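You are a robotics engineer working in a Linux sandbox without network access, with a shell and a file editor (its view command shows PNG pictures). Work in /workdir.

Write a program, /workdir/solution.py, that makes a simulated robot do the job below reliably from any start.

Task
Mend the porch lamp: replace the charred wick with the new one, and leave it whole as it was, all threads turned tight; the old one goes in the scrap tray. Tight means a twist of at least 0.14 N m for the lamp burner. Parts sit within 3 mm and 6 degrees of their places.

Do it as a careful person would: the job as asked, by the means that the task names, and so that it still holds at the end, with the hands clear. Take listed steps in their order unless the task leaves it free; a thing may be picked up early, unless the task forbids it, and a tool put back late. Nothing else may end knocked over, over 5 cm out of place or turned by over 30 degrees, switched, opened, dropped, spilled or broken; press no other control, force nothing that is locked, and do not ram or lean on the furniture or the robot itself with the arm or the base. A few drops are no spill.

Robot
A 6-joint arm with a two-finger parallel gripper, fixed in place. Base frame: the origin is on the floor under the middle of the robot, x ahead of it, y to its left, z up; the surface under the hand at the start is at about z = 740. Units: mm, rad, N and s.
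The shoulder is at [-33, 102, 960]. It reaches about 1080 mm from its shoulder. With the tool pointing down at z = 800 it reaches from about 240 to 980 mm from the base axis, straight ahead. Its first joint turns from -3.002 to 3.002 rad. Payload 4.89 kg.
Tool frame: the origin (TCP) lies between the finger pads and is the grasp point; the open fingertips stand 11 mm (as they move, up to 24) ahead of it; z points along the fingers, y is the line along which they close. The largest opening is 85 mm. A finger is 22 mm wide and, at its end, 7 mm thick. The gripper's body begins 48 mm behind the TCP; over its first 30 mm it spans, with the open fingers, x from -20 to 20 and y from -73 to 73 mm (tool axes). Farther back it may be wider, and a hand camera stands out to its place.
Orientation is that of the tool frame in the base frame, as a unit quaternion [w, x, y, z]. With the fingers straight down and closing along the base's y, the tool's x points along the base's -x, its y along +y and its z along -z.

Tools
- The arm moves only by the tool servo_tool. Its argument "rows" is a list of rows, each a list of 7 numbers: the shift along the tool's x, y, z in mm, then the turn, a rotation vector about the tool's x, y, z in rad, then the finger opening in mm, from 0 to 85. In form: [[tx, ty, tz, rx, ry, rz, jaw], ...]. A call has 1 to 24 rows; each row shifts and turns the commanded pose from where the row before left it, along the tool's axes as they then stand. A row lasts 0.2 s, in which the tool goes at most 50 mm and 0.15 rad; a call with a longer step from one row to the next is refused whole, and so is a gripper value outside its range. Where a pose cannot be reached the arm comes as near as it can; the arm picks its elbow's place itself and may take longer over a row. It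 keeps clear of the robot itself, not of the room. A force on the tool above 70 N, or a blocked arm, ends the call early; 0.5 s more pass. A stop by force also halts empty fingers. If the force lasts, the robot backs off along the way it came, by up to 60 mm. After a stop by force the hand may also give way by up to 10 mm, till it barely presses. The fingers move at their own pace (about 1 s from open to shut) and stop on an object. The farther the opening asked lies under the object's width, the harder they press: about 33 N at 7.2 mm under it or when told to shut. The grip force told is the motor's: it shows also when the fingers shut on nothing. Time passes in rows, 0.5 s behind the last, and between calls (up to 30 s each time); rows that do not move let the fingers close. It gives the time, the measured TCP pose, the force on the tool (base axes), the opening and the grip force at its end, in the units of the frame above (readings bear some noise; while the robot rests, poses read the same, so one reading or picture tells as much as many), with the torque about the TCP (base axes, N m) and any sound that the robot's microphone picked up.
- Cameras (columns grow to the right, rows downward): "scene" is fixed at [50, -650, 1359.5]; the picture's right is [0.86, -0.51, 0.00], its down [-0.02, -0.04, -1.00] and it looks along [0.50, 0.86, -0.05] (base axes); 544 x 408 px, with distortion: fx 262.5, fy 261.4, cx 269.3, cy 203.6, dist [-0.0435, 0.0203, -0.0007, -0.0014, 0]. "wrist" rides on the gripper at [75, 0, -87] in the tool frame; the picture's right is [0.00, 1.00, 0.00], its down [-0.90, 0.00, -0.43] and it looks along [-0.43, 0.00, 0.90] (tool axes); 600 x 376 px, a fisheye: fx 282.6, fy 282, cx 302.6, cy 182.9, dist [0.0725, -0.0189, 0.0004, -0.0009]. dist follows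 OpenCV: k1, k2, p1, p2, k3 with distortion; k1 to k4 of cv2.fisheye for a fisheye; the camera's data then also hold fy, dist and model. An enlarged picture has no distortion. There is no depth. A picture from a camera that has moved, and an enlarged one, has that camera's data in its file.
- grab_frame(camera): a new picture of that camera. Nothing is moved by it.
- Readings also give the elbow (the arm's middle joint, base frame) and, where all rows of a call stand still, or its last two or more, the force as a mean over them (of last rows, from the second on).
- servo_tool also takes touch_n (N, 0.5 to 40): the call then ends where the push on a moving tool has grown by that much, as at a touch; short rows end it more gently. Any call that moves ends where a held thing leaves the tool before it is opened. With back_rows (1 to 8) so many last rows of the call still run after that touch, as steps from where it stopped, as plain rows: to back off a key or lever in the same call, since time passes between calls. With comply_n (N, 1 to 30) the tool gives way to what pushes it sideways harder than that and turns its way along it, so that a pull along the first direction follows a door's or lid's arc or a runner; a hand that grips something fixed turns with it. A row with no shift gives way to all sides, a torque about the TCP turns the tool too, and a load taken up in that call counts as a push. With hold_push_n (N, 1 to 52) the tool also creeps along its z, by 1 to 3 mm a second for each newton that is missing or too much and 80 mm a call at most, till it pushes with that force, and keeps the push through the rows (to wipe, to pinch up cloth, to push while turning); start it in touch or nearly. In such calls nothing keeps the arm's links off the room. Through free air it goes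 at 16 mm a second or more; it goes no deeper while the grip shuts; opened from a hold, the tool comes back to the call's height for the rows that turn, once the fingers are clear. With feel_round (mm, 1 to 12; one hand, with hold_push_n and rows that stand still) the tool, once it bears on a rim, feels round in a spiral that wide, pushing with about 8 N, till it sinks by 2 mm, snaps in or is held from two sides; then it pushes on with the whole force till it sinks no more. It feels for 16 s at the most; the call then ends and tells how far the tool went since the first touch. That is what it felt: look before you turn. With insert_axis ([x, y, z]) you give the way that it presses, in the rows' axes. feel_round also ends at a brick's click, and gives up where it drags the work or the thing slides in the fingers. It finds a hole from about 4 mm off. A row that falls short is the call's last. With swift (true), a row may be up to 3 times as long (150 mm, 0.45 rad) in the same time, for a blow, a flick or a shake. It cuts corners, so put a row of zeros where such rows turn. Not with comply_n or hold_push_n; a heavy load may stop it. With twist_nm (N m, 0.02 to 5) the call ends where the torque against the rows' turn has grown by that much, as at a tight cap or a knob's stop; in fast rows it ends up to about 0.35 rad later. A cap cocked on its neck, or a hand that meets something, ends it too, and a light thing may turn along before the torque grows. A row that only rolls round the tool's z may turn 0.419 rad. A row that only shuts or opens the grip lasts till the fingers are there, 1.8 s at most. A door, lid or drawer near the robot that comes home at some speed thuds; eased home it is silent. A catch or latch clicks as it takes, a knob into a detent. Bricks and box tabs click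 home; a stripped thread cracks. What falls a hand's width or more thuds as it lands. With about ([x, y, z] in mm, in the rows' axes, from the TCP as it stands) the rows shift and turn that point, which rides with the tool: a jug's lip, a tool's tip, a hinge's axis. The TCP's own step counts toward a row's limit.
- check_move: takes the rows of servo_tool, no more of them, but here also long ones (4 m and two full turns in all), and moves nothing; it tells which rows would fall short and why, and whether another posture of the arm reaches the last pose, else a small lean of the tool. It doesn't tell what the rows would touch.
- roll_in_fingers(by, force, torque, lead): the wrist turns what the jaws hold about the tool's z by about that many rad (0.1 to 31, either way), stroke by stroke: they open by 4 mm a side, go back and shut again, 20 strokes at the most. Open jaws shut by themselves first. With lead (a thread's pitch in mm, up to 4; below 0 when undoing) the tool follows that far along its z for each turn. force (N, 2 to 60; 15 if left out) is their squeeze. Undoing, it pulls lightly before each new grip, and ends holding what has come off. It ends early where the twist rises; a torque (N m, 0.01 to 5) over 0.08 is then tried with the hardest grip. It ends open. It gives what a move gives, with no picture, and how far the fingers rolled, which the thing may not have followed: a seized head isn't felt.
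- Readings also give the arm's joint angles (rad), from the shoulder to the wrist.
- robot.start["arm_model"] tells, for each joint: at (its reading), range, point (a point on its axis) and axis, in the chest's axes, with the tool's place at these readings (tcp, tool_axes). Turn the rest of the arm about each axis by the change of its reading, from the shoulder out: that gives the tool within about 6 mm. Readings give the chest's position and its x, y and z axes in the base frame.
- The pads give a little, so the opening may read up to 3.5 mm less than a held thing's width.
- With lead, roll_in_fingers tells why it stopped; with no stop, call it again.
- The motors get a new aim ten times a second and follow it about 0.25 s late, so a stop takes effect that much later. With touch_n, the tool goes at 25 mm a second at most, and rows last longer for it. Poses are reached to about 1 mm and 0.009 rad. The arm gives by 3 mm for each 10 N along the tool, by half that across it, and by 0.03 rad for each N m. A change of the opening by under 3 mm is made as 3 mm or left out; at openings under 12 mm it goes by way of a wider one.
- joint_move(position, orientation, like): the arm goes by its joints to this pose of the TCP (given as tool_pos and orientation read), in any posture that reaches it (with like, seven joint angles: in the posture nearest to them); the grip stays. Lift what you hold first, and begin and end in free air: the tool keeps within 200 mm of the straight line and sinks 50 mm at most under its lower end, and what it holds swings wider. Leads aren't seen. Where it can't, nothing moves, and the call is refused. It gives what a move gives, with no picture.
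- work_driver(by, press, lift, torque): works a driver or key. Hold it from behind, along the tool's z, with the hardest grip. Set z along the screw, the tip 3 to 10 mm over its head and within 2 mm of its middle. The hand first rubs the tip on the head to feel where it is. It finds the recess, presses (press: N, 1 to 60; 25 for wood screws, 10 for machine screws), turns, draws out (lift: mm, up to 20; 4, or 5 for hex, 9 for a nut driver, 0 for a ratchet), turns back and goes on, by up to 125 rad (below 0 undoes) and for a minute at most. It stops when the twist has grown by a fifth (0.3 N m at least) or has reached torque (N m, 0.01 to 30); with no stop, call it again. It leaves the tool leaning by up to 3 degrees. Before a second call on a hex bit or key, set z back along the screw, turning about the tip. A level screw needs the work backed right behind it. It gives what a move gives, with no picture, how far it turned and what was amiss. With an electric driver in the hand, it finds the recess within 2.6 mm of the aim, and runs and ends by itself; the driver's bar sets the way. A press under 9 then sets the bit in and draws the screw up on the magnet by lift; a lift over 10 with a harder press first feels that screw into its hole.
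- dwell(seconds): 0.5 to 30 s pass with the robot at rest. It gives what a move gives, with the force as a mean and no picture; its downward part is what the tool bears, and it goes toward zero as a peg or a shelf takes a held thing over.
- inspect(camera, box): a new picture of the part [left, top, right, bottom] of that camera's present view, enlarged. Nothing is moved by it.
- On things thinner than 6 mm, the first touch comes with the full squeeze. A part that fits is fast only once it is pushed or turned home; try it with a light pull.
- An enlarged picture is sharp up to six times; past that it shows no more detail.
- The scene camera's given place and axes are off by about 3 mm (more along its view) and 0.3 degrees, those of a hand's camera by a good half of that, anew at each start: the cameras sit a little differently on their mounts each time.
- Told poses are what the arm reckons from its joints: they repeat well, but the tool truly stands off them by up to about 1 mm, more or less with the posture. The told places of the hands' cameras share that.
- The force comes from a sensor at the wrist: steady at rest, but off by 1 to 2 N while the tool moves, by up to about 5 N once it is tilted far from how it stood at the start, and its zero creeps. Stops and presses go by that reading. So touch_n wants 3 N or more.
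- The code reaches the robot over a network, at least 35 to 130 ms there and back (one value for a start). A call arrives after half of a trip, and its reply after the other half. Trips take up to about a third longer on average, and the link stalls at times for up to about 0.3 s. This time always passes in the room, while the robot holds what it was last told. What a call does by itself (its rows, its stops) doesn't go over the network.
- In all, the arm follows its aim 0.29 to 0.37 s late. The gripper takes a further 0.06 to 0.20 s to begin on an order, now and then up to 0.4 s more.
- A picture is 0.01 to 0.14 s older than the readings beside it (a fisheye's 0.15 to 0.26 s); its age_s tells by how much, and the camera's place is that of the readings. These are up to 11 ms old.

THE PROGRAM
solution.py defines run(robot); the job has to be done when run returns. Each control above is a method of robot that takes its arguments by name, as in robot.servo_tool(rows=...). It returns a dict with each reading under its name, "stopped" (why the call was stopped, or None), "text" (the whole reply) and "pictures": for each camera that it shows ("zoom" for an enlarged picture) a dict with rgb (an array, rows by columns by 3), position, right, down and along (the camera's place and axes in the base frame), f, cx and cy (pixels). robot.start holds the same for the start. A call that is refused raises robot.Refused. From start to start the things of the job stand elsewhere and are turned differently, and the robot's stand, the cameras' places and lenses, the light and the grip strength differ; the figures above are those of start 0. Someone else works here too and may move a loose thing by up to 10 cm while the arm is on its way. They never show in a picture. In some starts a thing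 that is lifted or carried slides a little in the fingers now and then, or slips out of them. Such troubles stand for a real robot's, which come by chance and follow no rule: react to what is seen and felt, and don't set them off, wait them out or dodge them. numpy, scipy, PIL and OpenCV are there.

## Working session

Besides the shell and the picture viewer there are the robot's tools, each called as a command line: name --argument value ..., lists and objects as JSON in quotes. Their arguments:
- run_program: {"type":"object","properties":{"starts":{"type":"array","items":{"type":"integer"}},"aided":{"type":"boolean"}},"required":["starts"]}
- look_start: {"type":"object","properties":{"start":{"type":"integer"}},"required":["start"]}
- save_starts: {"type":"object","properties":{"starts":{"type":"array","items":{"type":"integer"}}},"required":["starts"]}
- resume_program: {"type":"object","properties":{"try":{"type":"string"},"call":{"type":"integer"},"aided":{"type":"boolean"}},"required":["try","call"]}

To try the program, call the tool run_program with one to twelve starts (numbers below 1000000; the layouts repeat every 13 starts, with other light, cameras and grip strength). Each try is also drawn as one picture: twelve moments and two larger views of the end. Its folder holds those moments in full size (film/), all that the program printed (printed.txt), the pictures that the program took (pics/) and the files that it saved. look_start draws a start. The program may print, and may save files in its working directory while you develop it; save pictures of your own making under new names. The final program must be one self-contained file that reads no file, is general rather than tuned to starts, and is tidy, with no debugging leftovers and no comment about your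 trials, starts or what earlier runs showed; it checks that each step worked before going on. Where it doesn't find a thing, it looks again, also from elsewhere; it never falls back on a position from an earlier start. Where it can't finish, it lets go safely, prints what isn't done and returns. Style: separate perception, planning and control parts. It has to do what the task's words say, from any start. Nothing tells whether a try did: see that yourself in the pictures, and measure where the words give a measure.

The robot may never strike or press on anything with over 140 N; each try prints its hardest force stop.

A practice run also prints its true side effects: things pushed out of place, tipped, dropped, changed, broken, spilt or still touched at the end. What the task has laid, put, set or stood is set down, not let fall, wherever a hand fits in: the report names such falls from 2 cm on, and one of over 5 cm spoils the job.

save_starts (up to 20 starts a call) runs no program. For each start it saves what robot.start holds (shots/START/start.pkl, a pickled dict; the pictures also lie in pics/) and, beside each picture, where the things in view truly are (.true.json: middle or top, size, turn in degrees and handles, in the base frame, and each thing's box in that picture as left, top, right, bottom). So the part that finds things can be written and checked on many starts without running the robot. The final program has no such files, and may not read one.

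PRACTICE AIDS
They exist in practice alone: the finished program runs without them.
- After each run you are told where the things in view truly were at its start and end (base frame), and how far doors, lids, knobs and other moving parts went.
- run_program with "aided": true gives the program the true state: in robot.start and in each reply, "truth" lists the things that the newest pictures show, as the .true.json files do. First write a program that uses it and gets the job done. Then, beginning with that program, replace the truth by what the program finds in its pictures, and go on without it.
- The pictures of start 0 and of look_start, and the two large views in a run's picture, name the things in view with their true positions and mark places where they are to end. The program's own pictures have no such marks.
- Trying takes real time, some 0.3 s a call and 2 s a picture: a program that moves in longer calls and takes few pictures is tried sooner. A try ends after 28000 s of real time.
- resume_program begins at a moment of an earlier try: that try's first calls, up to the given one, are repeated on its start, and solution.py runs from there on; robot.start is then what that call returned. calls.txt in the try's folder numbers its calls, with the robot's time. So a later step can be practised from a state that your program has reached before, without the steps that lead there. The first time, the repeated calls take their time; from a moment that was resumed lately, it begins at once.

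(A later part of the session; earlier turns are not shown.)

View /workdir/pics/a.png

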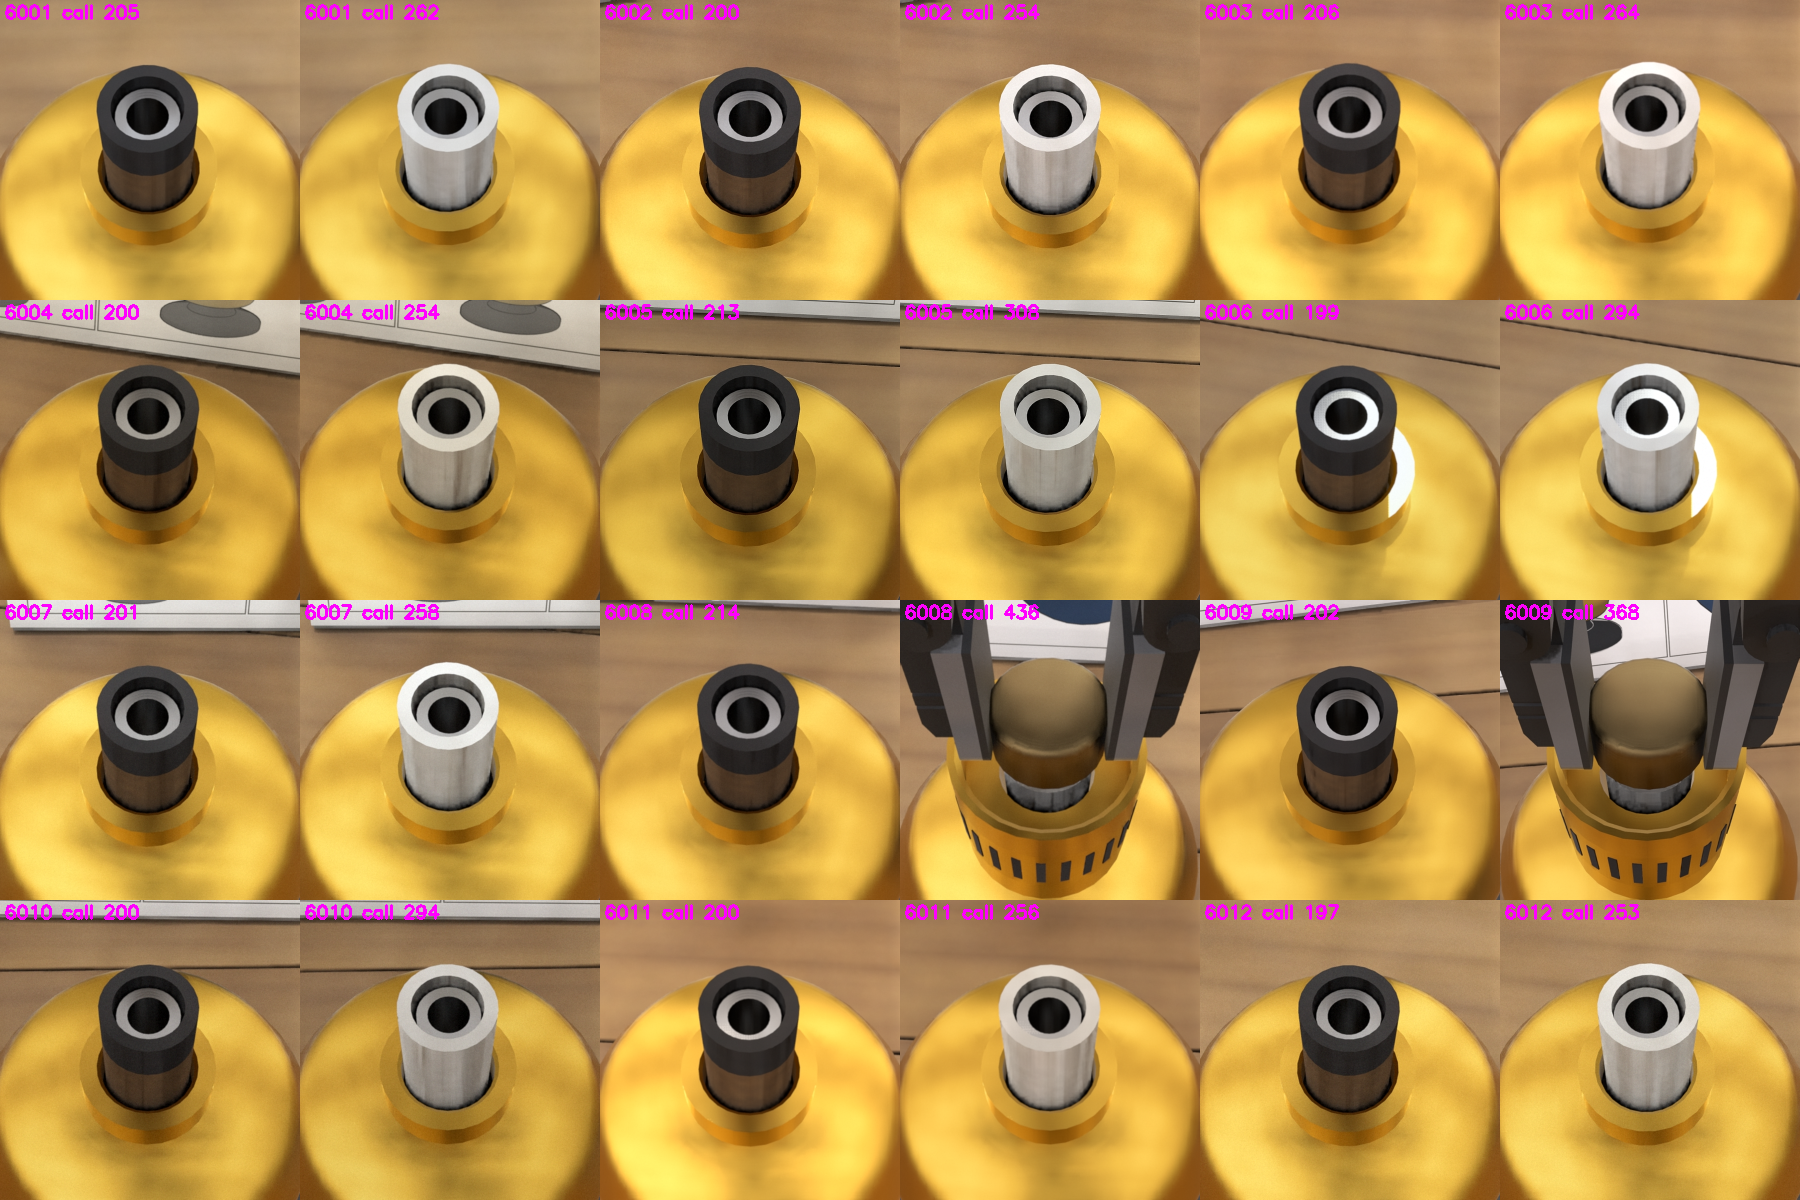

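View /workdir/runs/043_start6009/film.png

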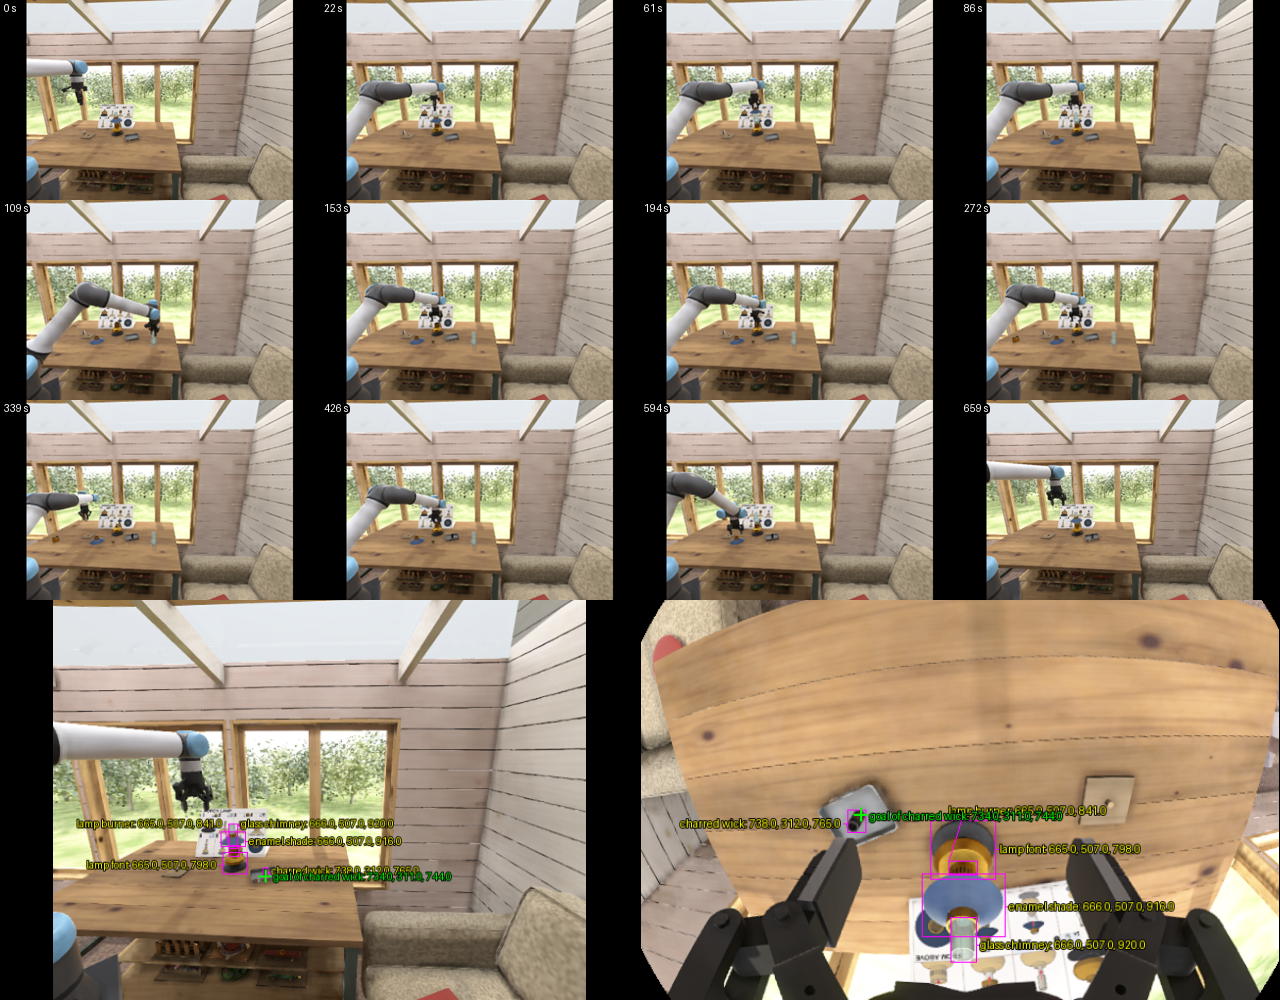

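```bash
cd /workdir && md5sum solution.py && wc -l solution.py && python3 -m py_compile solution.py && echo compiled && grep -nE "open\(|pickle|truth|np\.load|imread|imwrite|\.save\(" solution.py; ls -d */ ; ls -dt runs/* tries/* 2>/dev/null | head
```

```text
a5123316a2dc4e62176e4a0f362bffef  solution.py
1640 solution.py
compiled
__pycache__/
dev/
pics/
runs/
shots/
src/
start0/
runs/043_start6008
runs/043_start6005
runs/043_start6010
runs/043_start6003
runs/043_start6006
runs/043_start6007
runs/043_start6009
runs/043_start6011
runs/043_start6012
runs/043_start6002
```

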